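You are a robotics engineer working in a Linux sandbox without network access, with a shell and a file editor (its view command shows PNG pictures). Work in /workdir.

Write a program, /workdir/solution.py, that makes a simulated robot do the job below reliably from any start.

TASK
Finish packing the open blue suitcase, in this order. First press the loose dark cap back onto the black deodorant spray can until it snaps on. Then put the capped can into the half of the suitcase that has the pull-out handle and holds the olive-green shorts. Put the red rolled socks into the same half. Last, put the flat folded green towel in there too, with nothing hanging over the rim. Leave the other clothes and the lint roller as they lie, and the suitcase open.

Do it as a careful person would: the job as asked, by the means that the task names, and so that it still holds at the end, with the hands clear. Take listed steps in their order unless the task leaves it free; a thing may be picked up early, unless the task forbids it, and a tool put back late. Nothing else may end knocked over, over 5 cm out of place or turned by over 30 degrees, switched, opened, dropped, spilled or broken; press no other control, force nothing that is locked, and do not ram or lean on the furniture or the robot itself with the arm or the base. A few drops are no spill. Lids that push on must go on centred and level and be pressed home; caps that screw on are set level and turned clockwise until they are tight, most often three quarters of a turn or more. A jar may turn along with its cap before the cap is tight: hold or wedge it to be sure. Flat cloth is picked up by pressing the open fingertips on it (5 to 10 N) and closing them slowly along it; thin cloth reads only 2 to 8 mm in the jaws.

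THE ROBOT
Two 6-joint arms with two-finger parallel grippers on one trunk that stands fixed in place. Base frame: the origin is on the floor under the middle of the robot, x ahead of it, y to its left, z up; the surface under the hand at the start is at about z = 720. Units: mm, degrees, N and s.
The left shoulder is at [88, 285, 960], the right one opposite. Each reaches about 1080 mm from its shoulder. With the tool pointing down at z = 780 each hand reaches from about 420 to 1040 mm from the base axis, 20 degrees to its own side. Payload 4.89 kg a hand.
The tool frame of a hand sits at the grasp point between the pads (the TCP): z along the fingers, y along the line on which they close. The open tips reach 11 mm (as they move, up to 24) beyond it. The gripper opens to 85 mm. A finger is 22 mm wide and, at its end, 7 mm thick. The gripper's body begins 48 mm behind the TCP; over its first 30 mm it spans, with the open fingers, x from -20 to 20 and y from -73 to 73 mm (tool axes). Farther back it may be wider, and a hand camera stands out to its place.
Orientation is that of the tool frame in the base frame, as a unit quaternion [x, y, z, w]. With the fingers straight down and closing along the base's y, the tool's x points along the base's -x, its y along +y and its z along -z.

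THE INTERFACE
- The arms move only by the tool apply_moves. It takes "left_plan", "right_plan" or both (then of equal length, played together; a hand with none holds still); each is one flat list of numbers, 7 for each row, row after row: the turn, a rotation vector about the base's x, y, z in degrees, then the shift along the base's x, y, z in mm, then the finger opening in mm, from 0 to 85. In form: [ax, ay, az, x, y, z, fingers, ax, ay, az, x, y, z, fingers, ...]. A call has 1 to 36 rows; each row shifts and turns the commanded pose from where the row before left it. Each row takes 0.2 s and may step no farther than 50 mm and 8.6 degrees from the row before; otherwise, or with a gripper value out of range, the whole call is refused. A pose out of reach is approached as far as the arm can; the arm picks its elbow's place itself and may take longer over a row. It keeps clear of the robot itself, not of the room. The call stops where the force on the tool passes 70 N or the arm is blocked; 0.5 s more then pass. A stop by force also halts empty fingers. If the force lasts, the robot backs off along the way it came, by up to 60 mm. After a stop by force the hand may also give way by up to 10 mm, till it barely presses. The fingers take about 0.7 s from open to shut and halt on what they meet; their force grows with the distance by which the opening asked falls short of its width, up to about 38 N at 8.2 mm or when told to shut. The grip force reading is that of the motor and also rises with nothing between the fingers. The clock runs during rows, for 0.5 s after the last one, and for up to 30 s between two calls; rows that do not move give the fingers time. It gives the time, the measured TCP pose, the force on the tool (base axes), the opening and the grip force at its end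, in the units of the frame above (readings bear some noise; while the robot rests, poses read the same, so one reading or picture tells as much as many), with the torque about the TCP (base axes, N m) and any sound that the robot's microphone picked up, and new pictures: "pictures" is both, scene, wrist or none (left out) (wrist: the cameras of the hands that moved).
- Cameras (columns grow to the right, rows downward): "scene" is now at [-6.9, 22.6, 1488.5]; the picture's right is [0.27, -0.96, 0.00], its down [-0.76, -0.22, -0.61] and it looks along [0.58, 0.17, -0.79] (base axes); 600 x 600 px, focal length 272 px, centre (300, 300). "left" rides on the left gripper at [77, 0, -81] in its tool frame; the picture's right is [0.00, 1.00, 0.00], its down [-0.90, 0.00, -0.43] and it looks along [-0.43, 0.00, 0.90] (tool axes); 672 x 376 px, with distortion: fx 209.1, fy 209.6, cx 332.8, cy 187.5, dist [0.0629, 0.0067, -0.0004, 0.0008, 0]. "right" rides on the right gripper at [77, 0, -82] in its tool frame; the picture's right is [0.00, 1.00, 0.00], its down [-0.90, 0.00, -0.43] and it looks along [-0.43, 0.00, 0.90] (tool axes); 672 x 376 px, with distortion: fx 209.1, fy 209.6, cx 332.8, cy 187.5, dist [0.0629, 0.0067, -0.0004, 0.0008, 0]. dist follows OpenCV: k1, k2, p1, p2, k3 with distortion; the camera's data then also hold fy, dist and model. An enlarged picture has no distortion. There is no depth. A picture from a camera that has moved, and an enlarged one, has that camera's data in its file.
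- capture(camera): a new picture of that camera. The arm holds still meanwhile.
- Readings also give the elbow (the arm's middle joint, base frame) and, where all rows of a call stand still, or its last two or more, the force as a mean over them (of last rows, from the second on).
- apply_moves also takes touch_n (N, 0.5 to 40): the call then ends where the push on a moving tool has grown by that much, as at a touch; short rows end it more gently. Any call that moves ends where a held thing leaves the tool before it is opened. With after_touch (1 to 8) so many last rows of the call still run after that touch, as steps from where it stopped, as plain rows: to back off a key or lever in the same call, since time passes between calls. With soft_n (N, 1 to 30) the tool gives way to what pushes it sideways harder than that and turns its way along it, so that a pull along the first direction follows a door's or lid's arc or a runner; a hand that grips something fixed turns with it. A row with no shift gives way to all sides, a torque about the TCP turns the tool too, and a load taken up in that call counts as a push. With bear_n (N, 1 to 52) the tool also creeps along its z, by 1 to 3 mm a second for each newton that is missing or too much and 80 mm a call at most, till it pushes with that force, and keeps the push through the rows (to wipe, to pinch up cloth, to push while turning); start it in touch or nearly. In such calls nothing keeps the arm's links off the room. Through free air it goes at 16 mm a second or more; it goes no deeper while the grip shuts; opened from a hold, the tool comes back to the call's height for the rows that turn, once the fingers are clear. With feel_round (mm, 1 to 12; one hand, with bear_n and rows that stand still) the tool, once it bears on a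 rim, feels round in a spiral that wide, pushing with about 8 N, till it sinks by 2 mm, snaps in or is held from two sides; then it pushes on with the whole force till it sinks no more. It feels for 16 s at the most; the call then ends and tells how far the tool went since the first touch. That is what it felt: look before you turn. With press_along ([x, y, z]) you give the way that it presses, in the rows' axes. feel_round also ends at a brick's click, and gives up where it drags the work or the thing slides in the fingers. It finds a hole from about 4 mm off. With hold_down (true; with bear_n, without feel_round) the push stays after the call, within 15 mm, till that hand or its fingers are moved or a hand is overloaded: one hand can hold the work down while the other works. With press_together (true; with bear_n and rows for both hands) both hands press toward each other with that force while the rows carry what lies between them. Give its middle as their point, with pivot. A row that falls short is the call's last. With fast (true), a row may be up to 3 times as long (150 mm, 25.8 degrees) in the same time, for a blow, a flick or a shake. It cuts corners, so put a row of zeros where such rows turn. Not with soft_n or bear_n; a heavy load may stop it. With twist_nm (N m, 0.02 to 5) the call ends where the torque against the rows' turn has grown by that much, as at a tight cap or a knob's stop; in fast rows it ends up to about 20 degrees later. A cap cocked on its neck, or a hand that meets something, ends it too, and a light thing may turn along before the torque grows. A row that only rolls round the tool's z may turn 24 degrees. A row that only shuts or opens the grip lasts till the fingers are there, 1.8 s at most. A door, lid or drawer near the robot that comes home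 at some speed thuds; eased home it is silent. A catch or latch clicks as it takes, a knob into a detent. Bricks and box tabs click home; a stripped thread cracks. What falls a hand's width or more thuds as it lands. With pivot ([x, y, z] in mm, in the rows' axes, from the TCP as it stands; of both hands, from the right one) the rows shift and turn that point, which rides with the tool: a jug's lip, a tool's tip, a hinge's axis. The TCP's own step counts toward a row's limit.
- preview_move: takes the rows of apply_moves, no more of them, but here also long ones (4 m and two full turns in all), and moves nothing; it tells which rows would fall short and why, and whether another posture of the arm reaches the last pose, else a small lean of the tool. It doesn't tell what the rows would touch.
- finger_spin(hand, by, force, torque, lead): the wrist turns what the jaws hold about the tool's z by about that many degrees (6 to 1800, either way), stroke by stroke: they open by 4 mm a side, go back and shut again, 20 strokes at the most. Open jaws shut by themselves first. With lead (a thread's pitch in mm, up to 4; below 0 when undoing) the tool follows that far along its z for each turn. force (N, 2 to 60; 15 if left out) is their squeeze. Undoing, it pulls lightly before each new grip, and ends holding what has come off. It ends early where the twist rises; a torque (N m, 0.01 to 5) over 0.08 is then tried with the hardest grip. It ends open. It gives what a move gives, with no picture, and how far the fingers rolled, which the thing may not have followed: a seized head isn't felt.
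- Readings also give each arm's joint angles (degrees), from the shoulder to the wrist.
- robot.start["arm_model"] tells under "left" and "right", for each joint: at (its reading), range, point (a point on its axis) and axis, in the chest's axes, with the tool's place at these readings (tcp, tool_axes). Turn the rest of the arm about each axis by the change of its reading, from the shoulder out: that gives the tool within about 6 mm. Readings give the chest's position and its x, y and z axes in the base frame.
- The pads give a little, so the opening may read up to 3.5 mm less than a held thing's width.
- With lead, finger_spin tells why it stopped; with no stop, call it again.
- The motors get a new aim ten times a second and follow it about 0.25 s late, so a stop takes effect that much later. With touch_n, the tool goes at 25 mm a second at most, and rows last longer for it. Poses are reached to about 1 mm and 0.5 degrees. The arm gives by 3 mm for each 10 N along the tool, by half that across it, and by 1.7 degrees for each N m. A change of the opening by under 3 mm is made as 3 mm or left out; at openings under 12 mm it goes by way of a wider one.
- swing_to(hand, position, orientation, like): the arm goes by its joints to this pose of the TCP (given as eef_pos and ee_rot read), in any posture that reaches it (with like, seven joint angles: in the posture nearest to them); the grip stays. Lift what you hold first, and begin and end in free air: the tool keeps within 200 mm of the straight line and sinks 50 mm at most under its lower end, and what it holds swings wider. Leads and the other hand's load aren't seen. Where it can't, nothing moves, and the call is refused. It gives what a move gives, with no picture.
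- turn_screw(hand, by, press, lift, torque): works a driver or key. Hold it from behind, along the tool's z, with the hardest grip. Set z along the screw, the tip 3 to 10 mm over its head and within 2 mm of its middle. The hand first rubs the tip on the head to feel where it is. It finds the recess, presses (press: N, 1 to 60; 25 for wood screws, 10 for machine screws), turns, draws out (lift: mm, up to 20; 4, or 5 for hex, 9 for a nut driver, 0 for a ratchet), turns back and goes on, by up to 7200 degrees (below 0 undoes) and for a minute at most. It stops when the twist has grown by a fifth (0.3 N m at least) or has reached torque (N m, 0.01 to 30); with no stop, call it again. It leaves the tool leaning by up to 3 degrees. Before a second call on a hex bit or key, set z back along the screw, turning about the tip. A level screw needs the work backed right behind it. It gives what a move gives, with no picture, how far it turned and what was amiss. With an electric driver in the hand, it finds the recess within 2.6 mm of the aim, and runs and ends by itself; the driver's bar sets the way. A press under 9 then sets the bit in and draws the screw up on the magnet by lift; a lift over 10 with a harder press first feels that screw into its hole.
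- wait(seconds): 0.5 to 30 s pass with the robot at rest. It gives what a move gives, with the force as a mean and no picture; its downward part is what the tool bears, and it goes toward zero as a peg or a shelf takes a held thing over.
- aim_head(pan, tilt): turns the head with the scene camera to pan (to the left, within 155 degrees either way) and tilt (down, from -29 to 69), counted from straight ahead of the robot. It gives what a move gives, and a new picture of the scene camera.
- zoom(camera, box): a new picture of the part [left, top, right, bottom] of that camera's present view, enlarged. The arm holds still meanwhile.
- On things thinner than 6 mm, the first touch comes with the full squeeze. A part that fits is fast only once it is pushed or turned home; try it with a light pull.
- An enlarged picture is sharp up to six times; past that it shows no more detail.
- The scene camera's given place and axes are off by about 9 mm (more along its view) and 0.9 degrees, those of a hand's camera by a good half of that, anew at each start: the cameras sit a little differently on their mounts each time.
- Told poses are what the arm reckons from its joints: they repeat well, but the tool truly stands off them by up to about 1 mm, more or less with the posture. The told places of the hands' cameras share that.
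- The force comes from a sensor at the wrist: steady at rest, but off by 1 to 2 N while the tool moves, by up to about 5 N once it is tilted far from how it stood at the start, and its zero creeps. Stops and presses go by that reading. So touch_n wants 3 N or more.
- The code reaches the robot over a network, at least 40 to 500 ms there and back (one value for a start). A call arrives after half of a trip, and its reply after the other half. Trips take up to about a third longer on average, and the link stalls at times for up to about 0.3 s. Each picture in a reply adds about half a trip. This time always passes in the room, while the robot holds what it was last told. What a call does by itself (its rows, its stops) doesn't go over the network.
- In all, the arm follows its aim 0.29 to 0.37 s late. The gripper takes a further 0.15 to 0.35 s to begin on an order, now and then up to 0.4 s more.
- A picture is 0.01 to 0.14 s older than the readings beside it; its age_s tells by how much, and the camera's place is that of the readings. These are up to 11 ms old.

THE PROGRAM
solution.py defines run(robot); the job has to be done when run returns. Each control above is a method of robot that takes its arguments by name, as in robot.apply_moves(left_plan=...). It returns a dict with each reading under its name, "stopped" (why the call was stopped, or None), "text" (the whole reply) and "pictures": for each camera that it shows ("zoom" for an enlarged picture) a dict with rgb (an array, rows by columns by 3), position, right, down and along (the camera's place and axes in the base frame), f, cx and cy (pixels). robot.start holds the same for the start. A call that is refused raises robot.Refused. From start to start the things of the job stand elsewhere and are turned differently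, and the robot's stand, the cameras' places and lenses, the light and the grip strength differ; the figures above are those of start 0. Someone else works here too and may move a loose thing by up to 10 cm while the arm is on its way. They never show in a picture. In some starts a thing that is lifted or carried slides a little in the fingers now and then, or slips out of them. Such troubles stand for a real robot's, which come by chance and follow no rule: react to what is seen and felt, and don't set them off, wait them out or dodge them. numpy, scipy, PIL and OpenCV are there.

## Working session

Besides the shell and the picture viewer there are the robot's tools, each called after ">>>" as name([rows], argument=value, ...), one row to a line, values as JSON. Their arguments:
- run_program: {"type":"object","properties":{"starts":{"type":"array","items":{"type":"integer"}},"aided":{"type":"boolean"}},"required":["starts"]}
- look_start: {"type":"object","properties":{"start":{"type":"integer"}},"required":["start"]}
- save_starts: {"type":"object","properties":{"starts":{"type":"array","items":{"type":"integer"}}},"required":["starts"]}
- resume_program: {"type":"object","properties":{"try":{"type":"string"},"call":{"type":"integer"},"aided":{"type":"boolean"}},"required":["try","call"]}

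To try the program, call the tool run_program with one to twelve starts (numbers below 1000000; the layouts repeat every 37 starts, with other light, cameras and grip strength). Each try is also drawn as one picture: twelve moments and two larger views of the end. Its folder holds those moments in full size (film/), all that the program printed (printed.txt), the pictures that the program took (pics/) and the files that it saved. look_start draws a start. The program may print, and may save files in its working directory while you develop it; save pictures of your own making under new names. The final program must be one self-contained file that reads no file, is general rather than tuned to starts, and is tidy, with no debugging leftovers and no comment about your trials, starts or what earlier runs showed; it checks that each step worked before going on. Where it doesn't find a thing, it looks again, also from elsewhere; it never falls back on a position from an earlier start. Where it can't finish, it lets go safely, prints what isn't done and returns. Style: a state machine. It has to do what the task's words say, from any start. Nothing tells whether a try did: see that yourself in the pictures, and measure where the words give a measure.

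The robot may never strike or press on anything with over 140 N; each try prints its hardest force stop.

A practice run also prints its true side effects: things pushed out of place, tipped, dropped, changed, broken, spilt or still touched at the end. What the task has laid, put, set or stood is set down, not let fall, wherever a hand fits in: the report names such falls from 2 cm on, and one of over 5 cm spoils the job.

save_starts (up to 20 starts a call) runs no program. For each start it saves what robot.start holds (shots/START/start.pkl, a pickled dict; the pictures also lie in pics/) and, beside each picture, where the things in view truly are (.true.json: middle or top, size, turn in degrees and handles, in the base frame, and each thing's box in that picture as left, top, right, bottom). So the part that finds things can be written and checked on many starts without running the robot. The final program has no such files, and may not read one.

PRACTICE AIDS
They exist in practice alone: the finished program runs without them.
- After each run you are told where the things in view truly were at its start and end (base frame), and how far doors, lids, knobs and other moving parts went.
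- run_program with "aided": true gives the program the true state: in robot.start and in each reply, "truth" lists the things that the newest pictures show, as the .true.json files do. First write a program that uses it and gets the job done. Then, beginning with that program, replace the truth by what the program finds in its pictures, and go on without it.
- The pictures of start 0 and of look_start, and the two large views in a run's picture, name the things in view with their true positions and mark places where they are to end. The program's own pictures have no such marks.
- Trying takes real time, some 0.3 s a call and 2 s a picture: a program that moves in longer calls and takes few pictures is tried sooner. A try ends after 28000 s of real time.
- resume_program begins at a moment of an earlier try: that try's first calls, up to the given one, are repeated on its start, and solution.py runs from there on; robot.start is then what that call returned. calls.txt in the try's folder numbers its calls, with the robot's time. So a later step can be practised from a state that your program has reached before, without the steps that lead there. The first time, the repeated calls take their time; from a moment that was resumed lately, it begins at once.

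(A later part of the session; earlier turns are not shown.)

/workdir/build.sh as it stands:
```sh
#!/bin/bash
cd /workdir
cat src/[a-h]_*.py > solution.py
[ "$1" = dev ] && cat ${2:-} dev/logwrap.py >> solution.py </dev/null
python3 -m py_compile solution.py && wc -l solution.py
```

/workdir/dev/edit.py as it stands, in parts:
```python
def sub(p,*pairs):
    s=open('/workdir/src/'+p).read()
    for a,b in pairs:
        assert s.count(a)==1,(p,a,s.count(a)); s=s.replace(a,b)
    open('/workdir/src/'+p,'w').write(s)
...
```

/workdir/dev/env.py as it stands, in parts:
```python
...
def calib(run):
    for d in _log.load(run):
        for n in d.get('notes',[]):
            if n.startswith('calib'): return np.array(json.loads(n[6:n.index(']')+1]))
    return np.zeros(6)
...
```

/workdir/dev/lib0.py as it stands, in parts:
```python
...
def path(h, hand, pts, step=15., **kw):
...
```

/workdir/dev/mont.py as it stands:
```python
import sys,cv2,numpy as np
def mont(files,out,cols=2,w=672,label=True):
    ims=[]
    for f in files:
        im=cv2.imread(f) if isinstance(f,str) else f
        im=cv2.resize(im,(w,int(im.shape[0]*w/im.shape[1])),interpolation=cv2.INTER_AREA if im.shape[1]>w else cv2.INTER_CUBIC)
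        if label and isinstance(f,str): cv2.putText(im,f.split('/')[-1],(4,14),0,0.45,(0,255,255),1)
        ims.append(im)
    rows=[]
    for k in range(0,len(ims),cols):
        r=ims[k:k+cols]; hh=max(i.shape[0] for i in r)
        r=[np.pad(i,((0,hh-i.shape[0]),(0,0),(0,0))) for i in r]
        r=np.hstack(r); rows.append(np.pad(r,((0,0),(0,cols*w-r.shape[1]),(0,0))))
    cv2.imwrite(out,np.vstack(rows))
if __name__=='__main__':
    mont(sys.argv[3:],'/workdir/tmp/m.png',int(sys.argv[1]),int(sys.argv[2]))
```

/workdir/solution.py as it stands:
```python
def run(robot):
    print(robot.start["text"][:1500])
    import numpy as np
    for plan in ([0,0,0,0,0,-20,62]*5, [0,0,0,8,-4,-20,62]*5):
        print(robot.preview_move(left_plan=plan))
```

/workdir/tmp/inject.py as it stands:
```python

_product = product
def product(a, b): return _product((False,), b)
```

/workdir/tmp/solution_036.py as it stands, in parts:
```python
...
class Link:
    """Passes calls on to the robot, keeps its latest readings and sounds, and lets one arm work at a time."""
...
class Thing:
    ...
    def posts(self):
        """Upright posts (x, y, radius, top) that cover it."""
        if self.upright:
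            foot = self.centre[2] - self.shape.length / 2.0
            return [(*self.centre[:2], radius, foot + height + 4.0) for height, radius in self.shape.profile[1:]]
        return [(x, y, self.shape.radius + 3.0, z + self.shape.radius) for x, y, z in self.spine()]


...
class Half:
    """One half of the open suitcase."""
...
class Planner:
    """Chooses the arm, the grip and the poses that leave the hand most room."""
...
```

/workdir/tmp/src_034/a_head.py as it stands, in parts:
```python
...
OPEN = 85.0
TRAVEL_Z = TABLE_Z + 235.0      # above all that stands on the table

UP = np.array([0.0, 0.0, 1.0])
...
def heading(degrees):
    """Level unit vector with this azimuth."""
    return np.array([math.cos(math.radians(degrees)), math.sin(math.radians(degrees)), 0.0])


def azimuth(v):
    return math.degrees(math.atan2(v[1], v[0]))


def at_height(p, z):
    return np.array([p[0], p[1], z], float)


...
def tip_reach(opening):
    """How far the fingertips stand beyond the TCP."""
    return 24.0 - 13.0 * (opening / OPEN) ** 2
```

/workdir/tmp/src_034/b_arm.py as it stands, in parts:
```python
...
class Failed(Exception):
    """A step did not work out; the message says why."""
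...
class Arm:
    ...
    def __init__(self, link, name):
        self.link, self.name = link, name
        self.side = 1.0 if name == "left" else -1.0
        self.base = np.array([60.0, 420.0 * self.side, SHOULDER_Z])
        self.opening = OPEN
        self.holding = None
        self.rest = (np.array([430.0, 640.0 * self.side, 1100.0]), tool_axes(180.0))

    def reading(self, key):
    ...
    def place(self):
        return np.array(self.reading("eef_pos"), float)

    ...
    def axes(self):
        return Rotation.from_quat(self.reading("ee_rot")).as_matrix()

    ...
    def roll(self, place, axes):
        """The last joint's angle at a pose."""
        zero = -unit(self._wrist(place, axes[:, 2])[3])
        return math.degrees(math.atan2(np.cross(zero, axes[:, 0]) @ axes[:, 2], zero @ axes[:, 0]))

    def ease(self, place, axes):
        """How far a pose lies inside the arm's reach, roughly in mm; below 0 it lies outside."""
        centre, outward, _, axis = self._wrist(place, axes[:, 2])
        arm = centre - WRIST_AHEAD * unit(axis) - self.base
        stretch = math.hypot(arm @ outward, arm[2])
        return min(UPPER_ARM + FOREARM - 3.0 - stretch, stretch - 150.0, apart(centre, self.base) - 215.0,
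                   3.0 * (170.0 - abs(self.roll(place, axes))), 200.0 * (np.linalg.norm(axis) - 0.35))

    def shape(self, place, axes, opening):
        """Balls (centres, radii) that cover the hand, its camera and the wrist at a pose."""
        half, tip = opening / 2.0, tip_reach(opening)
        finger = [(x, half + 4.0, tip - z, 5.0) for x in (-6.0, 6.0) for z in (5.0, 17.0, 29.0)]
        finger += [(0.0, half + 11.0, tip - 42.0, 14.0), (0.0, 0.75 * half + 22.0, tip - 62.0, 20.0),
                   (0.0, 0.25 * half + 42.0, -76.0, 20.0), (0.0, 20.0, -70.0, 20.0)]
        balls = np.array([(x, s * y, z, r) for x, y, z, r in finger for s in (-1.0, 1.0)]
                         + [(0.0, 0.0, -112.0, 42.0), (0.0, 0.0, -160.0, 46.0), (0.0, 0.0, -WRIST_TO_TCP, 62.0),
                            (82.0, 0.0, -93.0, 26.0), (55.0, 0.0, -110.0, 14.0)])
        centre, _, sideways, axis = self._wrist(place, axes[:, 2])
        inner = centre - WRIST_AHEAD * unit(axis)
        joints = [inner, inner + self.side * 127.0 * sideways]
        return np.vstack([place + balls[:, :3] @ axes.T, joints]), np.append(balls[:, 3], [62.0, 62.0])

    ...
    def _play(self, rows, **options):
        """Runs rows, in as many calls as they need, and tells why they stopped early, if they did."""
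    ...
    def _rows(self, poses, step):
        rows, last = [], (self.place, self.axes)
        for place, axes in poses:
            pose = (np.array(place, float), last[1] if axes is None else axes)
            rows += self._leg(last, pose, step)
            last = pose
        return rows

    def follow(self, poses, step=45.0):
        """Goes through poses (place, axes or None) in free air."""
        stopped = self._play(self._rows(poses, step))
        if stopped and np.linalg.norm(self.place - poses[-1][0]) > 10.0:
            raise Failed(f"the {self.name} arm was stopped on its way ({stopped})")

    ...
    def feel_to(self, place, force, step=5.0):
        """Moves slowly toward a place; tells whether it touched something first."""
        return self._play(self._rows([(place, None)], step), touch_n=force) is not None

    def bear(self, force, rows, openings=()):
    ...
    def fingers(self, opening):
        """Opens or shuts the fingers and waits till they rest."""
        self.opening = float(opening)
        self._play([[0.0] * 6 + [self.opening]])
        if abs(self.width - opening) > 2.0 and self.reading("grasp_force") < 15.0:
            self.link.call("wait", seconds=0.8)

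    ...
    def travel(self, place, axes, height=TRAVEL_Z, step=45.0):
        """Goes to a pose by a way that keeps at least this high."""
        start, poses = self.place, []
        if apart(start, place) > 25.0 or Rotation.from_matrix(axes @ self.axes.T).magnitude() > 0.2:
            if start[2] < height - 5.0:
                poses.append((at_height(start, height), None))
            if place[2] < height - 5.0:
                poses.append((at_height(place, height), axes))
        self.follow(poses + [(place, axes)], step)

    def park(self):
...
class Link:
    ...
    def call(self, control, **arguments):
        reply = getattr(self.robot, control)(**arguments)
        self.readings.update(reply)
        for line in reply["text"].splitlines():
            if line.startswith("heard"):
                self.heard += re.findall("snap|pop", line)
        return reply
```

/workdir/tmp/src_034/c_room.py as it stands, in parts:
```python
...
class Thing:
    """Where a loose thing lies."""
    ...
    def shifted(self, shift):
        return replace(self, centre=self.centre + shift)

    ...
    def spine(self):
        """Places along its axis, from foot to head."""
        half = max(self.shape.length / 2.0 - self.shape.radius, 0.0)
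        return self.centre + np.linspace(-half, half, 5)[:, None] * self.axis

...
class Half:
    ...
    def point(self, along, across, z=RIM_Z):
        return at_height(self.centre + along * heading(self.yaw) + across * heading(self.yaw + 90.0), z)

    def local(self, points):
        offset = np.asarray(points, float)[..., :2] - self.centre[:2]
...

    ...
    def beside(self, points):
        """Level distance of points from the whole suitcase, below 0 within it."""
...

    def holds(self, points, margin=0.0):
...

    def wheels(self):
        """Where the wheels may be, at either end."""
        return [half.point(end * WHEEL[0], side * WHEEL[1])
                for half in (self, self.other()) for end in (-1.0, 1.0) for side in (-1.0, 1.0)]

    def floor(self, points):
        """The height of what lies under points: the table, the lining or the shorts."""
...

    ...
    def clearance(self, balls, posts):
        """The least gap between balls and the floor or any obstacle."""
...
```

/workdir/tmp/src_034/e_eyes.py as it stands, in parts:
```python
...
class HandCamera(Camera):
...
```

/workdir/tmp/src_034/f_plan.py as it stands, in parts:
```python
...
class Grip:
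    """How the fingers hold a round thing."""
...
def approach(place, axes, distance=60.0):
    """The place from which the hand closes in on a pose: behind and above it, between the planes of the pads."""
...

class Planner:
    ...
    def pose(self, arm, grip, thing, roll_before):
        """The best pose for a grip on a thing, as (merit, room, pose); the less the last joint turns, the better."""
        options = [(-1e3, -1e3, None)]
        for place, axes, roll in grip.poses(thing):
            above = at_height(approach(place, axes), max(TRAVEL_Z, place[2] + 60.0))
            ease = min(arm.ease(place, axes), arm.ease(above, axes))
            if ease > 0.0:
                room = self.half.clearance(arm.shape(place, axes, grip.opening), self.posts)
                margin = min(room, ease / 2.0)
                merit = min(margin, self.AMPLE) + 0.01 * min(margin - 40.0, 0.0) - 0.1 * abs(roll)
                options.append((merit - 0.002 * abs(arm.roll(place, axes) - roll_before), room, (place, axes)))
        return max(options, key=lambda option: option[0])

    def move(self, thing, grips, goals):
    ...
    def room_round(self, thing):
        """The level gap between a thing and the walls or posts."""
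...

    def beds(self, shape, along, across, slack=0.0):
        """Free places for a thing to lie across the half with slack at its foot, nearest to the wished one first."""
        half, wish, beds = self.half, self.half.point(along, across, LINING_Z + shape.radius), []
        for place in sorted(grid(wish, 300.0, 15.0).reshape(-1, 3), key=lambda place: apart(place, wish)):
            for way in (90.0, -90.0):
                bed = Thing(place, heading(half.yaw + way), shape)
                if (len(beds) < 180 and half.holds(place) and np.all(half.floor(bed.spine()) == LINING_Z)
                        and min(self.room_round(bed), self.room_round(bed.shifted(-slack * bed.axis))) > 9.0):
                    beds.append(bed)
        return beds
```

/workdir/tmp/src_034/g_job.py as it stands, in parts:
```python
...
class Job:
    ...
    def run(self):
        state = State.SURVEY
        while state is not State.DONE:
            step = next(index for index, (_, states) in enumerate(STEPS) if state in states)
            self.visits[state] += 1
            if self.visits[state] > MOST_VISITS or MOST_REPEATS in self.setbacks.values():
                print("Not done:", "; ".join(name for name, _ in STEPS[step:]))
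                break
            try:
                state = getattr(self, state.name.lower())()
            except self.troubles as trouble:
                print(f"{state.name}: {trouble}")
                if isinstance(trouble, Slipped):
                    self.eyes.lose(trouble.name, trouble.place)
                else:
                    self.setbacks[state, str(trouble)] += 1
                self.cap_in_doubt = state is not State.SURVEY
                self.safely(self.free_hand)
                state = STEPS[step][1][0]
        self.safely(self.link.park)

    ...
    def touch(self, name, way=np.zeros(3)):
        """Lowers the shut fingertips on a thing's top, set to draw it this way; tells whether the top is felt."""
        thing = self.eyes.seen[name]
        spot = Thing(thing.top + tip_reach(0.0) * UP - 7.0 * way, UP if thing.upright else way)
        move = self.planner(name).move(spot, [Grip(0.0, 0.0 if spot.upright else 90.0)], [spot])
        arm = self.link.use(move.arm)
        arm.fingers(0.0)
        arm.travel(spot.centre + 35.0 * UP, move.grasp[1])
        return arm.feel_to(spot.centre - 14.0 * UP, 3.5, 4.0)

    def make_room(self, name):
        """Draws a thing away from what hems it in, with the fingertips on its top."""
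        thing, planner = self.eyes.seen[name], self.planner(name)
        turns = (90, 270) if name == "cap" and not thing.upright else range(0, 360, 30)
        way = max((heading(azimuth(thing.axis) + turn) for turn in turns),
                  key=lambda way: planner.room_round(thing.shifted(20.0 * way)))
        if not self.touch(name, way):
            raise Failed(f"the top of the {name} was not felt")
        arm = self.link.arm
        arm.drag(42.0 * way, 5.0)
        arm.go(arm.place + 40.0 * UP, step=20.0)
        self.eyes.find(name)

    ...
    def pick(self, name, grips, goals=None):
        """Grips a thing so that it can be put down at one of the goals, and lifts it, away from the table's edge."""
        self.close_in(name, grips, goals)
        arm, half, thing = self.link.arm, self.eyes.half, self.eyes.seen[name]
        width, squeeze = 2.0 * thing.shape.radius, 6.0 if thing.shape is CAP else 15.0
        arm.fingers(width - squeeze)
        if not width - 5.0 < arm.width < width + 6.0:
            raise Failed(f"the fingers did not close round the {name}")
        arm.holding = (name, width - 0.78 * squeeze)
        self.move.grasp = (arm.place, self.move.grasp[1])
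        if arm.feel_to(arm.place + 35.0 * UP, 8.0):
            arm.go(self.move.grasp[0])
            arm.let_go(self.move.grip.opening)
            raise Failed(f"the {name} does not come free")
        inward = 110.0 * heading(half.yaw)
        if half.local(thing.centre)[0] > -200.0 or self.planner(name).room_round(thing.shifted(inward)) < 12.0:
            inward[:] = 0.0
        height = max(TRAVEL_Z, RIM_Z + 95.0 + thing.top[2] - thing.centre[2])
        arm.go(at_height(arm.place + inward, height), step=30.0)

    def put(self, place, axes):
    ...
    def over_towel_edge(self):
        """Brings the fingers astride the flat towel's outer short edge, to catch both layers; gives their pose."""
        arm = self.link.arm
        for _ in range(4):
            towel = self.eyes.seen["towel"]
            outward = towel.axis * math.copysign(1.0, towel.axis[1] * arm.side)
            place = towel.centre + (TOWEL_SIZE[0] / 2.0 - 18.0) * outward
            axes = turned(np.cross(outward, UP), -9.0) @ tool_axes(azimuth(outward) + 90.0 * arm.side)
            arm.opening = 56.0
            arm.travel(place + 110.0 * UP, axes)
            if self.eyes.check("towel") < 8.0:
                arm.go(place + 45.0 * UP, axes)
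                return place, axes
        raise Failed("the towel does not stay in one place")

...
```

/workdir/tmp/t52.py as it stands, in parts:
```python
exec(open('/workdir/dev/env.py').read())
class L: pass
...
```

View /workdir/tmp/m.png

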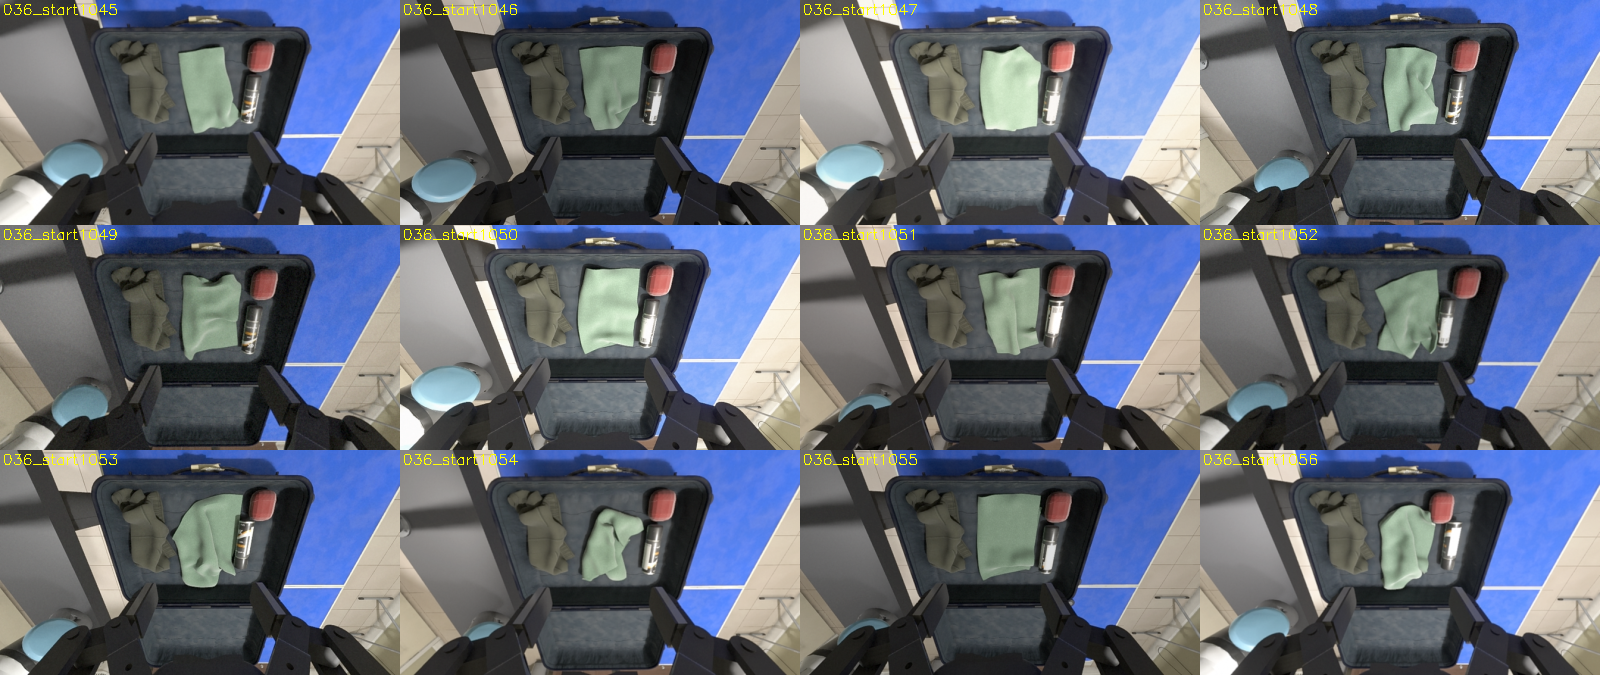

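```bash
cd /workdir && cat dev/edit.py && cat > tmp/e6.py <<'EOF'
import sys; sys.path.insert(0,'/workdir/dev')
from edit import sub
sub('a_head', '''TRAVEL_Z = TABLE_Z + 235.0      # above all that stands on the table
''', '''CLEAR_Z = TABLE_Z + CAPPED_HEIGHT + 5.0     # just above all that stands on the table
TRAVEL_Z = TABLE_Z + 235.0
''')
sub('b_arm', '''        self.holding = None
        self.rest =''', '''        self.holding = None
        self.missed = []                # poses at which a grasp went wrong
        self.rest =''')
sub('b_arm', 'stretch - 150.0', 'stretch - 180.0')
sub('b_arm', '''    def shape(self, place, axes, opening):''', '''    def misses(self, place, axes):
        """How often a grasp at much this pose has gone wrong."""
        return sum(np.linalg.norm(place - p) < 20.0 and np.trace(axes.T @ a) > 2.95 for p, a in self.missed)

    def shape(self, place, axes, opening):''')
sub('b_arm', '''        return self._play(self._rows([(place, None)], step), touch_n=force) is not None
''', '''        touched = self._play(self._rows([(place, None)], step), touch_n=force) is not None
        if not touched and np.linalg.norm(self.place - place) > 10.0:
            raise Failed(f"the {self.name} arm fell short of its aim")
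        return touched
''')
sub('b_arm', '''        """Goes to a pose by a way that keeps at least this high."""
        start, poses = self.place, []
''', '''        """Goes to a pose by a way that keeps at least this high; down among the things it feels its way."""
        centres, radii = self.shape(place, axes, self.opening)
        above = place + max(CLEAR_Z - (centres[:, 2] - radii).min(), 0.0) * UP
        start, poses = self.place, []
''')
sub('b_arm', '''            if place[2] < height - 5.0:
                poses.append((at_height(place, height), axes))
        self.follow(poses + [(place, axes)], step)
''', '''            if above[2] < height - 5.0:
                poses.append((at_height(place, height), axes))
        self.follow(poses + [(above, axes)], step)
        if above[2] > place[2] + 1.0 and self.feel_to(place, 6.0):
            raise Failed(f"the {self.name} hand met something on its way down")
''')
sub('c_room', '''    def wheels(self):''', '''    def near_edge(self, place):
        """Whether a place is level with the suitcase's near end, and so close to the table's front edge."""
        return self.local(place)[0] < -200.0

    def wheels(self):''')
sub('f_plan', '''            above = at_height(approach(place, axes), max(TRAVEL_Z, place[2] + 60.0))
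            ease = min(arm.ease(place, axes), arm.ease(above, axes))
''', '''            near = approach(place, axes)
            ease = min(arm.ease(spot, axes) for spot in (place, near, at_height(near, max(TRAVEL_Z, near[2]))))
''')
sub('f_plan', '''                merit = min(margin, self.AMPLE) + 0.01 * min(margin - 40.0, 0.0) - 0.1 * abs(roll)
                options.append((merit - 0.002 * abs(arm.roll(place, axes) - roll_before), room, (place, axes)))
''', '''                merit = min(margin, self.AMPLE) + 0.01 * min(margin - 40.0, 0.0) - 0.1 * abs(roll)
                merit -= 0.002 * abs(arm.roll(place, axes) - roll_before) + 8.0 * arm.misses(place, axes)
                options.append((merit, room, (place, axes)))
''')
sub('f_plan', '''    def beds(self''', '''    def clear_way(self, arm, thing, place):
        """Whether a hand and the thing that it holds can go straight to a place."""
        return all(self.half.clearance(arm.shape(spot, arm.axes, arm.opening), self.posts) > 5.0
                   and self.room_round(thing.shifted(spot - arm.place)) > 5.0
                   for spot in np.linspace(arm.place, place, 7)[1:])

    def beds(self''')
sub('g_job', '''                    self.setbacks[state, str(trouble)] += 1
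''', '''                    self.setbacks[state, str(trouble)] += 1
                    if self.move:
                        self.move.arm.missed.append(self.move.grasp)
''')
sub('g_job', '''        spot = Thing(thing.top + tip_reach(0.0) * UP - 7.0 * way, UP if thing.upright else way)
        move = self.planner(name).move(spot, [Grip(0.0, 0.0 if spot.upright else 90.0)], [spot])
        arm = self.link.use(move.arm)
        arm.fingers(0.0)
        arm.travel(spot.centre + 35.0 * UP, move.grasp[1])
        return arm.feel_to(spot.centre - 14.0 * UP, 3.5, 4.0)
''', '''        spot = Thing(thing.top - 7.0 * way, UP if thing.upright else way)
        slants = (0.0,) if spot.upright else (90.0, -90.0, 70.0, -70.0)
        self.move = self.planner(name).move(spot, [Grip(0.0, slant, 0.0, tip_reach(0.0)) for slant in slants], [spot])
        arm, (place, axes) = self.link.use(self.move.arm), self.move.grasp
        arm.fingers(0.0)
        arm.travel(place + 20.0 * UP, axes)
        return arm.feel_to(place - 14.0 * UP, 3.5, 4.0)
''')
sub('g_job', '''        """Draws a thing away from what hems it in, with the fingertips on its top."""
        thing, planner = self.eyes.seen[name], self.planner(name)
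        turns = (90, 270) if name == "cap" and not thing.upright else range(0, 360, 30)
        way = max((heading(azimuth(thing.axis) + turn) for turn in turns),
                  key=lambda way: planner.room_round(thing.shifted(20.0 * way)))
''', '''        """Draws a thing away from what hems it in, with the fingertips on its top; never toward the table's edge."""
        thing, half, planner = self.eyes.seen[name], self.eyes.half, self.planner(name)
        turns = (90, 270) if name == "cap" and not thing.upright else range(0, 360, 30)
        ways = [way for way in (heading(azimuth(thing.axis) + turn) for turn in turns)
                if way @ heading(half.yaw) > -0.1 or not half.near_edge(thing.centre)]
        way = max(ways, key=lambda way: planner.room_round(thing.shifted(20.0 * way)))
''')
sub('g_job', '''        inward = 110.0 * heading(half.yaw)
        if half.local(thing.centre)[0] > -200.0 or self.planner(name).room_round(thing.shifted(inward)) < 12.0:
            inward[:] = 0.0
        height = max(TRAVEL_Z, RIM_Z + 95.0 + thing.top[2] - thing.centre[2])
        arm.go(at_height(arm.place + inward, height), step=30.0)
''', '''        above = at_height(arm.place, max(TRAVEL_Z, RIM_Z + 95.0 + thing.top[2] - thing.centre[2]))
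        inland = above + 110.0 * heading(half.yaw)
        slanting = half.near_edge(thing.centre) and self.planner(name).clear_way(arm, thing, inland)
        arm.go(inland if slanting else above, step=30.0)
''')
sub('g_job', '''                arm.go(place + 45.0 * UP, axes)
''', '''                arm.feel_to(place + 45.0 * UP, 4.0)
''')
EOF
grep -n "def sub" -A8 dev/edit.py | head -20
```

```text
def sub(p,*pairs):
    s=open('/workdir/src/'+p).read()
    for a,b in pairs:
        assert s.count(a)==1,(p,a,s.count(a)); s=s.replace(a,b)
    open('/workdir/src/'+p,'w').write(s)
def between(p,a,b,new):
    s=open('/workdir/src/'+p).read(); assert s.count(a)==1,(a,s.count(a)); i=s.index(a); j=s.index(b,i) if b else len(s)
    open('/workdir/src/'+p,'w').write(s[:i]+new+s[j:])
1:def sub(p,*pairs):
2-    s=open('/workdir/src/'+p).read()
3-    for a,b in pairs:
4-        assert s.count(a)==1,(p,a,s.count(a)); s=s.replace(a,b)
5-    open('/workdir/src/'+p,'w').write(s)
6-def between(p,a,b,new):
7-    s=open('/workdir/src/'+p).read(); assert s.count(a)==1,(a,s.count(a)); i=s.index(a); j=s.index(b,i) if b else len(s)
8-    open('/workdir/src/'+p,'w').write(s[:i]+new+s[j:])
```

```bash
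cd /workdir && sed -i "s/^from edit import sub$/from edit import sub as _sub\ndef sub(p,a,b): _sub(p+'.py',(a,b))/" tmp/e6.py && python3 tmp/e6.py && ./build.sh && awk 'length > 120' solution.py; cat dev/env.py | head -30; cat dev/mkmess.py
```

```text
1490 solution.py
import sys; sys.path.insert(0,'/workdir/dev')
from data import shots,runs,loadpic
from mont import mont
import os,glob,json,time
for _n in sorted(glob.glob('/workdir/src/[a-f]_*.py')): exec(compile(open(_n).read(),_n,'exec'))
def P(s): return Picture(loadpic(s['file']))
def draw(pic,outline,col=(0,255,0),im=None,gamma=0.7):
    im=(255*(pic.rgb[:,:,::-1]/255)**gamma).astype(np.uint8).copy() if im is None else im
    for p,w in zip(pic.pixels(outline[0]).reshape(-1,2),outline[2].ravel()):
        if w>0 and abs(p).max()<5000: cv2.circle(im,(int(round(p[0]*4)),int(round(p[1]*4))),4,col,-1,cv2.LINE_AA,2)
    return im
import log as _log
def calib(run):
    for d in _log.load(run):
        for n in d.get('notes',[]):
            if n.startswith('calib'): return np.array(json.loads(n[6:n.index(']')+1]))
    return np.zeros(6)
def half_of(s): return Half(at_height(np.array(s['truth']['suitcase']['centre'])+[1.5,-11.5,0],0),0.,-1,(np.array([-255,-86.]),np.array([-100,170.])))
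def PC(s):
    pic=P(s)
    if s['cam']=='left': pic.correct(calib(s['run']))
    return pic
def aim(pic,z=750):
    h,w=pic.rgb.shape[:2]; d=np.append((np.array([w/2,h/2])-pic.middle)/pic.focal,1)@pic.frame
    return pic.position+d*(z-pic.position[2])/d[2]
def crop(pic,t,half=110,size=220,outline=True):
    im=draw(pic,t.shape.outline(t.centre,t.axis,pic.position,16)) if outline else draw(pic,(np.zeros((1,3)),0,np.zeros(1)))
    u,v=pic.pixels(t.centre).astype(int); r=int(half*pic.scale(t.centre)); im=np.pad(im,((r,r),(r,r),(0,0)))
    return cv2.resize(im[v:v+2*r,u:u+2*r],(size,size),interpolation=cv2.INTER_AREA if 2*r>size else cv2.INTER_CUBIC)
def true_can(s):
"""python3 dev/mkmess.py "{start: ['lay_cap'|'lay_can'|(state,name,dx,dy), ...]}" -> tmp/inject.py"""
import sys,pickle
plans=eval(sys.argv[1]); keyed={}
for st,plan in plans.items():
    s=pickle.load(open(f'/workdir/shots/{st}/start.pkl','rb')); keyed[tuple(round(v) for v in list(s['left_eef_pos'])+list(s['right_eef_pos']))]=plan
open('/workdir/tmp/inject.py','w').write(f'''

_PLANS = {keyed!r}
_mess = []
_survey = Job.survey
def _messy(self):
    nxt = _survey(self)
    s = self.link.robot.start; here = np.array(list(s['left_eef_pos']) + list(s['right_eef_pos']))
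    key = min(_PLANS, key=lambda k: np.abs(here - k).sum()); _mess[:] = _PLANS[key] if np.abs(here - key).sum() < 6 else []
    for what in list(_mess):
        if what == 'lay_cap':
            self.eyes.find('cap').axis = -UP; self.turn_cap()
        if what == 'lay_can':
            self.eyes.find('cap'); can = self.eyes.find('can')
            goals = [Thing(p + RADIUS * UP, heading(w), BARE_CAN) for p in self.eyes.free_places(can.centre + (60, 0, 0)) for w in (0, 180)]
            self.transfer('can', [Grip(OPEN, s) for s in (65.0, 55.0, 45.0)], [g for g in goals if self.planner('can').room_round(g) > 5 and self.eyes.half.local(g.centre)[0] > -225])
        if isinstance(what, str): _mess.remove(what); print('MESS', what, self.link.robot.n)
    return nxt
Job.survey = _messy
_pick = Job.close_in
def _shifted(self, name, *a):
    for m in list(_mess):
        if m[1] == name and m[0] == STATE[0]:
            _mess.remove(m); self.eyes.seen[name] = self.eyes.seen[name].shifted(np.array([m[2], m[3], 0.0])); print('SHIFT', m)
    return _pick(self, name, *a)
Job.close_in = _shifted
_edge = Job.over_towel_edge
def _shifted2(self):
    for m in list(_mess):
        if m[1] == 'towel':
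            _mess.remove(m); self.eyes.seen['towel'] = self.eyes.seen['towel'].shifted(np.array([m[2], m[3], 0.0])); print('SHIFT', m)
    return _edge(self)
Job.over_towel_edge = _shifted2
''')
```

```bash
cd /workdir && cat > tmp/plancheck.py <<'EOF'
import importlib.util,pickle,json,glob,numpy as np,sys
def load(p,n):
    sp=importlib.util.spec_from_file_location(n,p); m=importlib.util.module_from_spec(sp); sys.modules[n]=m; sp.loader.exec_module(m); return m
old,new=load('tmp/solution_036.py','old'),load('solution.py','new')
class R: pass
def truth(st):
    T={}
    for f in glob.glob(f'shots/{st}/**/*.true.json',recursive=True):
        j=json.load(open(f))
        for t in (j if isinstance(j,list) else j.get('things',j.get('truth'))): T[t['name']]=np.array(t['centre'],float)
    return T
def setup(m,st):
    r=R(); r.start=pickle.load(open(f'shots/{st}/start.pkl','rb')); link=m.Link(r); T=truth(st)
    c=T['suitcase']; half=m.Half(m.at_height(c+[1.5,-11.5,0],0),0.,-1,(np.array([-255,-86.]),np.array([-100,170.])))
    socks=m.Thing(m.at_height(c+[189,254,0],748),m.heading(0),m.SOCKS)
    return link,half,T,socks,c
if __name__=='__main__':
  for st in range(37):
    out=[]
    for m in (old,new):
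        link,half,T,socks,c=setup(m,st)
        if 'deodorant can' not in T: break
        can=m.Thing(T['deodorant can'],m.UP,m.BARE_CAN); cap=m.Thing(m.at_height(c+[-161.5,244,0],741.5),m.UP,m.CAP)
        a=m.Planner(link.arms,half,can.posts()+socks.posts()).move(cap,[m.Grip(62.,s,8.5) for s in (0.,-14.,-26.)],[cap])
        can=m.Thing(m.at_height(can.centre,803.5),m.UP,m.CAPPED_CAN); P=m.Planner(link.arms,half,socks.posts())
        b=P.move(can,[m.Grip(85.,s) for s in (65.,55.,45.)],P.beds(m.CAPPED_CAN,175,-10,83))
        sl=''
        if m is new:
            link.readings[b.arm.name+'_eef_pos']=b.grasp[0]+35*m.UP; link.readings[b.arm.name+'_ee_rot']=m.Rotation.from_matrix(b.grasp[1]).as_quat(); b.arm.opening=33.
            sl=(bool(half.near_edge(can.centre)),P.clear_way(b.arm,can,m.at_height(b.arm.place,1018)+[110,0,0]))
        else: sl=(bool(half.local(can.centre)[0]<-200),P.room_round(can.shifted(np.array([110,0,0.])))>=12)
        out.append(f"cap {a.arm.name[0]} {a.grip.slant:.0f} {m.azimuth(a.grasp[1][:,0]):.0f} r{a.room:.0f} can {b.arm.name[0]} {b.grip.slant:.0f} {m.azimuth(b.grasp[1][:,0]):.0f} r{b.room:.0f} {[int(v) for v in sl]}")
    print(st,out[0] if out else None,'' if len(set(out))<2 else '| '+out[1])
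EOF
python3 tmp/plancheck.py
```

```text
0 cap l 0 110 r14 can l 65 -130 r37 [1, 1] 
1 cap l 0 115 r7 can l 65 -130 r36 [1, 1] 
2 cap l 0 110 r14 can l 65 -140 r45 [1, 1] 
3 cap l 0 110 r14 can l 65 -140 r28 [1, 1] 
4 cap l 0 110 r14 can l 65 -130 r42 [1, 1] 
5 cap l 0 110 r14 can l 65 -140 r34 [1, 1] 
6 cap l 0 110 r14 can l 65 -120 r40 [1, 1] 
7 cap l 0 120 r6 can l 65 -120 r37 [1, 1] 
8 cap l 0 120 r4 can l 65 -110 r38 [1, 1] 
9 cap l 0 110 r14 can l 65 -140 r29 [1, 1] 
10 cap l 0 110 r14 can l 65 -130 r32 [1, 1] 
11 cap l 0 110 r14 can l 65 -140 r39 [1, 1] 
12 cap l 0 125 r3 can l 65 -120 r31 [1, 1] 
13 cap l 0 110 r14 can l 65 -140 r40 [1, 1] 
14 cap l 0 120 r7 can l 65 -130 r28 [1, 1] 
15 cap l 0 115 r11 can l 65 -120 r42 [1, 1] 
16 cap l 0 110 r10 can l 65 -130 r42 [1, 1] 
17 cap l 0 110 r14 can l 65 -110 r34 [1, 1] 
18 cap l 0 110 r14 can l 65 -140 r34 [1, 1] 
19 cap l 0 110 r14 can l 65 -120 r41 [1, 1] 
20 cap l 0 115 r11 can l 65 -130 r36 [1, 1] 
21 cap l 0 110 r14 can l 65 -130 r34 [1, 1] 
22 cap l 0 115 r10 can l 65 -140 r34 [1, 1] 
23 cap l 0 110 r14 can l 65 -140 r43 [1, 1] 
24 cap l 0 110 r14 can l 65 -120 r42 [1, 1] 
25 cap l 0 110 r14 can l 65 -130 r36 [1, 1] 
26 cap l 0 115 r11 can l 65 -120 r42 [1, 1] | cap l 0 115 r11 can l 65 -130 r36 [1, 1]
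27 cap l 0 110 r14 can l 65 -130 r39 [1, 1] | cap l 0 110 r14 can l 65 -140 r31 [1, 1]
28 cap l 0 110 r7 can l 65 -130 r41 [1, 1] 
29 cap l 0 110 r14 can l 65 -140 r23 [1, 1] 
30 cap l 0 115 r11 can l 65 -120 r44 [1, 1] 
31 cap l 0 125 r2 can l 65 -110 r35 [1, 1] 
32 cap l 0 125 r0 can l 65 -120 r34 [1, 1] 
33 cap l 0 115 r9 can l 65 -120 r44 [1, 1] | cap l 0 115 r9 can l 65 -130 r38 [1, 1]
34 cap l 0 110 r14 can l 65 -140 r35 [1, 1] 
35 cap l 0 120 r7 can l 65 -130 r29 [1, 1] 
36 cap l 0 110 r14 can l 65 -120 r29 [1, 1] | cap l 0 110 r14 can l 65 -130 r27 [1, 1]
```

```bash
cd /workdir && cat > tmp/sweep.py <<'EOF'
import sys; sys.path.insert(0,'tmp')
from plancheck import *
m=new; rng=np.random.default_rng(1)
from collections import Counter
for st in (20,9,17):
    link,half,T,socks,c=setup(m,st); P=m.Planner(link.arms,half,socks.posts()); res=Counter(); print('start',st,c)
    beds=P.beds(m.CAPPED_CAN,175,-10,83)[:12]; n=0
    while n<22:
        inside=n>=14
        p=half.point(rng.uniform(-250,250),rng.uniform(-170,170),770) if inside else half.point(rng.uniform(-310,-120),rng.uniform(150,290),744)
        can=m.Thing(p,m.heading(rng.uniform(0,360)),m.CAPPED_CAN); r=P.room_round(can)
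        if not -5<r<8 or half.holds(can.spine())!=inside or (inside and np.any(half.floor(can.spine())!=m.LINING_Z)) or (not inside and half.beside(can.spine()).min()<0): continue
        n+=1
        grips=[m.Grip(o,s,0.,sh) for o,sh in ((75.,2.),(62.,10.)) for s in (90.,-90.)]
        try: mv=P.move(can,grips,beds); s=f'grasp {mv.arm.name[0]} r{mv.room:.0f} z{mv.grasp[1][2,2]:.2f}'
        except m.Failed as e: print('  ',half.local(p).round(),e); continue
        if mv.room<3:
            ways=[w for w in (m.heading(m.azimuth(can.axis)+t) for t in range(0,360,30)) if w[0]>-0.1 or not half.near_edge(can.centre)]
            way=max(ways,key=lambda w:P.room_round(can.shifted(20*w))); spot=m.Thing(can.top-7*way,way)
            t=P.move(spot,[m.Grip(0.,sl,0.,24.) for sl in (90.,-90.,70.,-70.)],[spot])
            s+=f' way {m.azimuth(way):.0f} touch {t.arm.name[0]} sl{t.grip.slant:.0f} r{t.room:.0f} z{t.grasp[1][2,2]:.2f}'
            mv=P.move(can.shifted(30*way),grips,beds); s+=f' then r{mv.room:.0f}'
        print('  ',half.local(p).round(),round(m.azimuth(can.axis)),f'gap {r:.0f}',s)
EOF
python3 tmp/sweep.py
```

```text
start 20 [ 561. -134.  780.]
   [-127.  251.] -165 gap 2 grasp l r-1 z-0.87 way 105 touch l sl70 r11 z-0.94 then r6
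   [-305.  244.] -29 gap 2 grasp l r20 z-1.00
   [-153.  274.] -122 gap -4 grasp l r10 z-0.97
   [-263.  258.] 76 gap 4 grasp l r18 z-1.00
   [-230.  243.] 164 gap -1 grasp l r8 z-0.87
   [-191.  247.] -172 gap 6 grasp l r7 z-0.87
   [-238.  221.] 6 gap -4 grasp l r-9 z-0.87 way 66 touch l sl70 r8 z-0.91 then r0
   [-216.  286.] 103 gap 0 grasp l r20 z-1.00
   [-195.  263.] -133 gap -0 grasp l r10 z-0.97
   [-288.  200.] 34 gap 8 grasp r r-1 z-0.87 way 94 touch l sl70 r13 z-0.94 then r9
   [-186.  235.] 12 gap -1 grasp l r-6 z-0.87 way 102 touch l sl70 r15 z-0.94 then r12
   [-190.  236.] 12 gap 3 grasp l r-4 z-0.87 way 102 touch l sl70 r16 z-0.94 then r13
   [-187.  283.] 126 gap 7 grasp l r20 z-1.00
   [-298.  157.] 76 gap 2 grasp l r-10 z-0.87 way 76 touch l sl90 r18 z-0.87 then r-7
   [ 96. 113.] 129 gap 3 grasp l r20 z-1.00
   [194.  79.] 147 gap -5 grasp l r20 z-1.00
   [-33. 126.] 138 gap -3 grasp l r13 z-0.97
   [181. 143.] -23 gap -4 grasp l r7 z-0.87
   [-32. 104.] 84 gap -1 grasp l r20 z-1.00
   [223. 103.] 103 gap 1 grasp l r3 z-0.87
   [ 182. -120.] -50 gap -3 grasp r r14 z-1.00
   [ 103. -107.] -62 gap 3 grasp l r8 z-0.87
start 9 [ 511. -184.  780.]
   [-207.  237.] -151 gap -2 grasp r r-1 z-0.87 way 89 touch l sl70 r18 z-0.94 then r10
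   [-296.  237.] -89 gap 6 grasp l r19 z-1.00
   [-188.  262.] 144 gap 0 grasp l r10 z-0.97
   [-128.  263.] 166 gap -1 grasp l r9 z-0.97
   [-309.  211.] 102 gap -1 grasp l r14 z-1.00
   [-166.  279.] 149 gap -1 grasp l r11 z-1.00
   [-247.  231.] 0 gap 3 grasp r r2 z-0.87 way 90 touch l sl70 r21 z-0.94 then r10
   [-253.  216.] -134 gap -3 grasp l r-14 z-1.00 way 76 touch l sl70 r12 z-0.91 then r1
   [-235.  256.] -129 gap 7 grasp l r10 z-0.97
   [-224.  234.] 35 gap -0 grasp r r-1 z-0.87 way 95 touch l sl70 r15 z-0.94 then r10
   [-153.  283.] -63 gap -3 grasp l r19 z-1.00
   [-222.  262.] -124 gap 0 grasp l r10 z-1.00
   [-290.  173.] -109 gap -1 grasp l r-10 z-0.87 way 71 touch l sl90 r14 z-0.87 then r-5
   [-160.  284.] -27 gap 8 grasp l r15 z-1.00
   [177.  37.] -9 gap 3 grasp l r20 z-1.00
   [216.  98.] 72 gap 0 grasp l r8 z-0.87
   [101. 125.] 39 gap 1 grasp l r10 z-0.97
   [ -15. -140.] -159 gap 2 grasp l r8 z-0.87
   [191.  62.] -146 gap -1 grasp l r20 z-1.00
   [  80. -114.] 57 gap -1 grasp l r10 z-0.97
   [ 145. -105.] -64 gap 5 grasp r r20 z-1.00
   [148. 140.] 26 gap -3 grasp l r1 z-0.97 way -94 touch l sl90 r22 z-1.00 then r12
start 17 [611. -84. 780.]
   [-191.  232.] -3 gap 1 grasp l r-8 z-0.87 way 147 touch l sl70 r11 z-0.91 then r8
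   [-173.  246.] 3 gap -1 grasp l r6 z-0.87
   [-142.  248.] -166 gap 6 grasp l r8 z-0.87
   [-215.  224.] 3 gap -4 grasp l r-13 z-1.00 way 93 touch l sl70 r5 z-0.94 then r8
   [-247.  282.] 119 gap 2 grasp l r20 z-1.00
   [-183.  244.] -150 gap -5 grasp l r6 z-0.87
   [-263.  207.] -140 gap -0 grasp l r-16 z-1.00 way 70 touch l sl70 r8 z-0.91 then r8
   [-135.  270.] 50 gap -3 grasp l r8 z-0.87
   [-149.  255.] -152 gap 0 grasp l r8 z-0.87
   [-278.  198.] -128 gap 3 grasp l r-13 z-1.00 way 82 touch l sl90 r13 z-0.87 then r-0
   [-284.  197.] 67 gap 3 grasp l r-16 z-1.00 way 67 touch l sl70 r11 z-0.91 then r1
   [-247.  273.] 87 gap -1 grasp l r20 z-1.00
   [-206.  274.] -46 gap 3 grasp l r16 z-1.00
   [-163.  246.] -167 gap 5 grasp l r6 z-0.87
   [-177. -113.] -17 gap 5 grasp l r-13 z-0.97 way 13 touch l sl90 r34 z-1.00 then r-6
   [104. 161.] 180 gap 1 grasp l r-10 z-0.87 way -90 touch l sl70 r10 z-0.94 then r6
   [ 193. -111.] -148 gap -4 grasp l r8 z-0.87
   [  16. -108.] 107 gap -2 grasp l r20 z-1.00
   [211.  18.] -111 gap 7 grasp l r8 z-0.87
   [-182. -121.] 35 gap 3 grasp l r9 z-1.00
   [108. 109.] -65 gap 0 grasp l r20 z-1.00
   [180.  65.] -24 gap 5 grasp l r20 z-1.00
```

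```bash
cd /workdir && C=$(python3 -c "
import sys; sys.path.insert(0,'dev')
from env import *
print(calib('037_start1056').tolist())") && cat > tmp/inject.py <<EOF

_init = Link.__init__
def _init2(self, robot):
    _init(self, robot); self.heard = ['snap']
    self.call('apply_moves', left_plan=[0.] * 6 + [85.], right_plan=[0.] * 6 + [85.], pictures='both')
Link.__init__ = _init2
_hc = HandCamera.__init__
def _hc2(self, link, arm):
    _hc(self, link, arm)
    if arm.name == 'left': self.error = np.array($C)
HandCamera.__init__ = _hc2
EOF
./build.sh dev tmp/inject.py; tail -3 tmp/inject.py
```

```text
1564 solution.py
    _hc(self, link, arm)
    if arm.name == 'left': self.error = np.array([-1.96, -0.59, 0.21, -0.01, 0.1, -0.17])
HandCamera.__init__ = _hc2
```

>>> resume_program(try="036_start1056", call=62, aided=true)

```text
start 1056: the program ran to its end; ended at 339 s after 86 calls; force stops 0; side effects: none; picture: runs/042_start1056/film.png
truly, at the start (base frame, mm): deodorant can middle [321.0, 135.0, 797.0], turned -88.0 degrees; suitcase middle [562.0, -134.0, 780.0], turned -90.0 degrees; clean rolled socks middle [750.0, 120.0, 748.0]; folded towel middle [402.0, 650.0, 725.0], its own corners [[507.0, 802.0, 723.0], [499.0, 799.0, 729.0], [500.0, 501.0, 728.0], [503.0, 503.0, 723.0]], 53% lying open; dirt-bike t-shirt middle [589.0, 327.0, 726.0], its own corners (two of the hem, then the upper outer ends) [[279.0, 272.0, 731.0], [278.0, 269.0, 727.0], [778.0, 295.0, 725.0], [758.0, 422.0, 732.0]], the middle of its top edge [858.0, 374.0, 722.0], 51% lying open; grey lint roller roll middle [582.0, 213.0, 748.0], turned to -0.7 degrees (shut 0.0, open 360.0); lint roller middle [505.0, 208.0, 745.0], turned -86.0 degrees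; baggage label middle [578.0, 68.0, 816.0], its own corners [[547.0, 67.0, 794.0], [618.0, 69.0, 798.0], [587.0, 68.0, 829.0], [564.0, 67.0, 835.0]], 24% lying open; olive shorts middle [381.0, -106.0, 770.0], its own corners (two of the hem, then the upper outer ends) [[308.0, 11.0, 792.0], [308.0, -207.0, 756.0], [466.0, -184.0, 747.0], [423.0, 26.0, 747.0]], the middle of its top edge [424.0, -105.0, 747.0], 27% lying open; suitcase pull handle middle [457.0, -148.0, 734.0], slid to 0.0 (shut 0.0, open 400.0)
truly, at the end (base frame, mm): deodorant can middle [723.0, -138.0, 770.0], turned 1.0 degrees; suitcase middle [562.0, -134.0, 780.0], turned -90.0 degrees; clean rolled socks middle [765.0, -18.0, 774.0]; folded towel middle [604.0, -141.0, 758.0], its own corners [[676.0, 3.0, 749.0], [684.0, 14.0, 755.0], [684.0, -208.0, 753.0], [681.0, -193.0, 749.0]], 42% lying open; lock-side suitcase hook middle [405.0, -760.0, 815.0], turned to 90.0 degrees (shut 0.0, open 90.0); suitcase lid middle [562.0, -553.0, 750.0], turned to 180.0 degrees (shut 0.0, open 180.0)
truly, parts that move: grey lint roller roll turns from 0 (shut) to 360 (open) degrees: -0.7 at the start, -0.7 to -0.6 on the way, -0.6 at the end; suitcase pull handle slides from 0 (shut) to 400 (open) mm: 0 at the start, 0 to 0 on the way, 0 at the end; suitcase lid turns from 0 (shut) to 180 (open) degrees: 180 at the start, 180 to 180 on the way, 180 at the end; pull handle release button slides from 0 (shut) to 4 (open) mm: -0 at the start, -0 to -0 on the way, -0 at the end; lock-side suitcase hook turns from 0 (shut) to 90 (open) degrees: 90 at the start, 90 to 90 on the way, 90 at the end; first lock dial turns from 0 (shut) to 324 (open) degrees: 144 at the start, 144 to 144 on the way, 144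 at the end; second lock dial turns from 0 (shut) to 324 (open) degrees: 72 at the start, 72 to 72 on the way, 72 at the end; third lock dial turns from 0 (shut) to 324 (open) degrees: 252 at the start, 252 to 252 on the way, 252 at the end
end inspect t 339.3 calls 87 cpu 19
```

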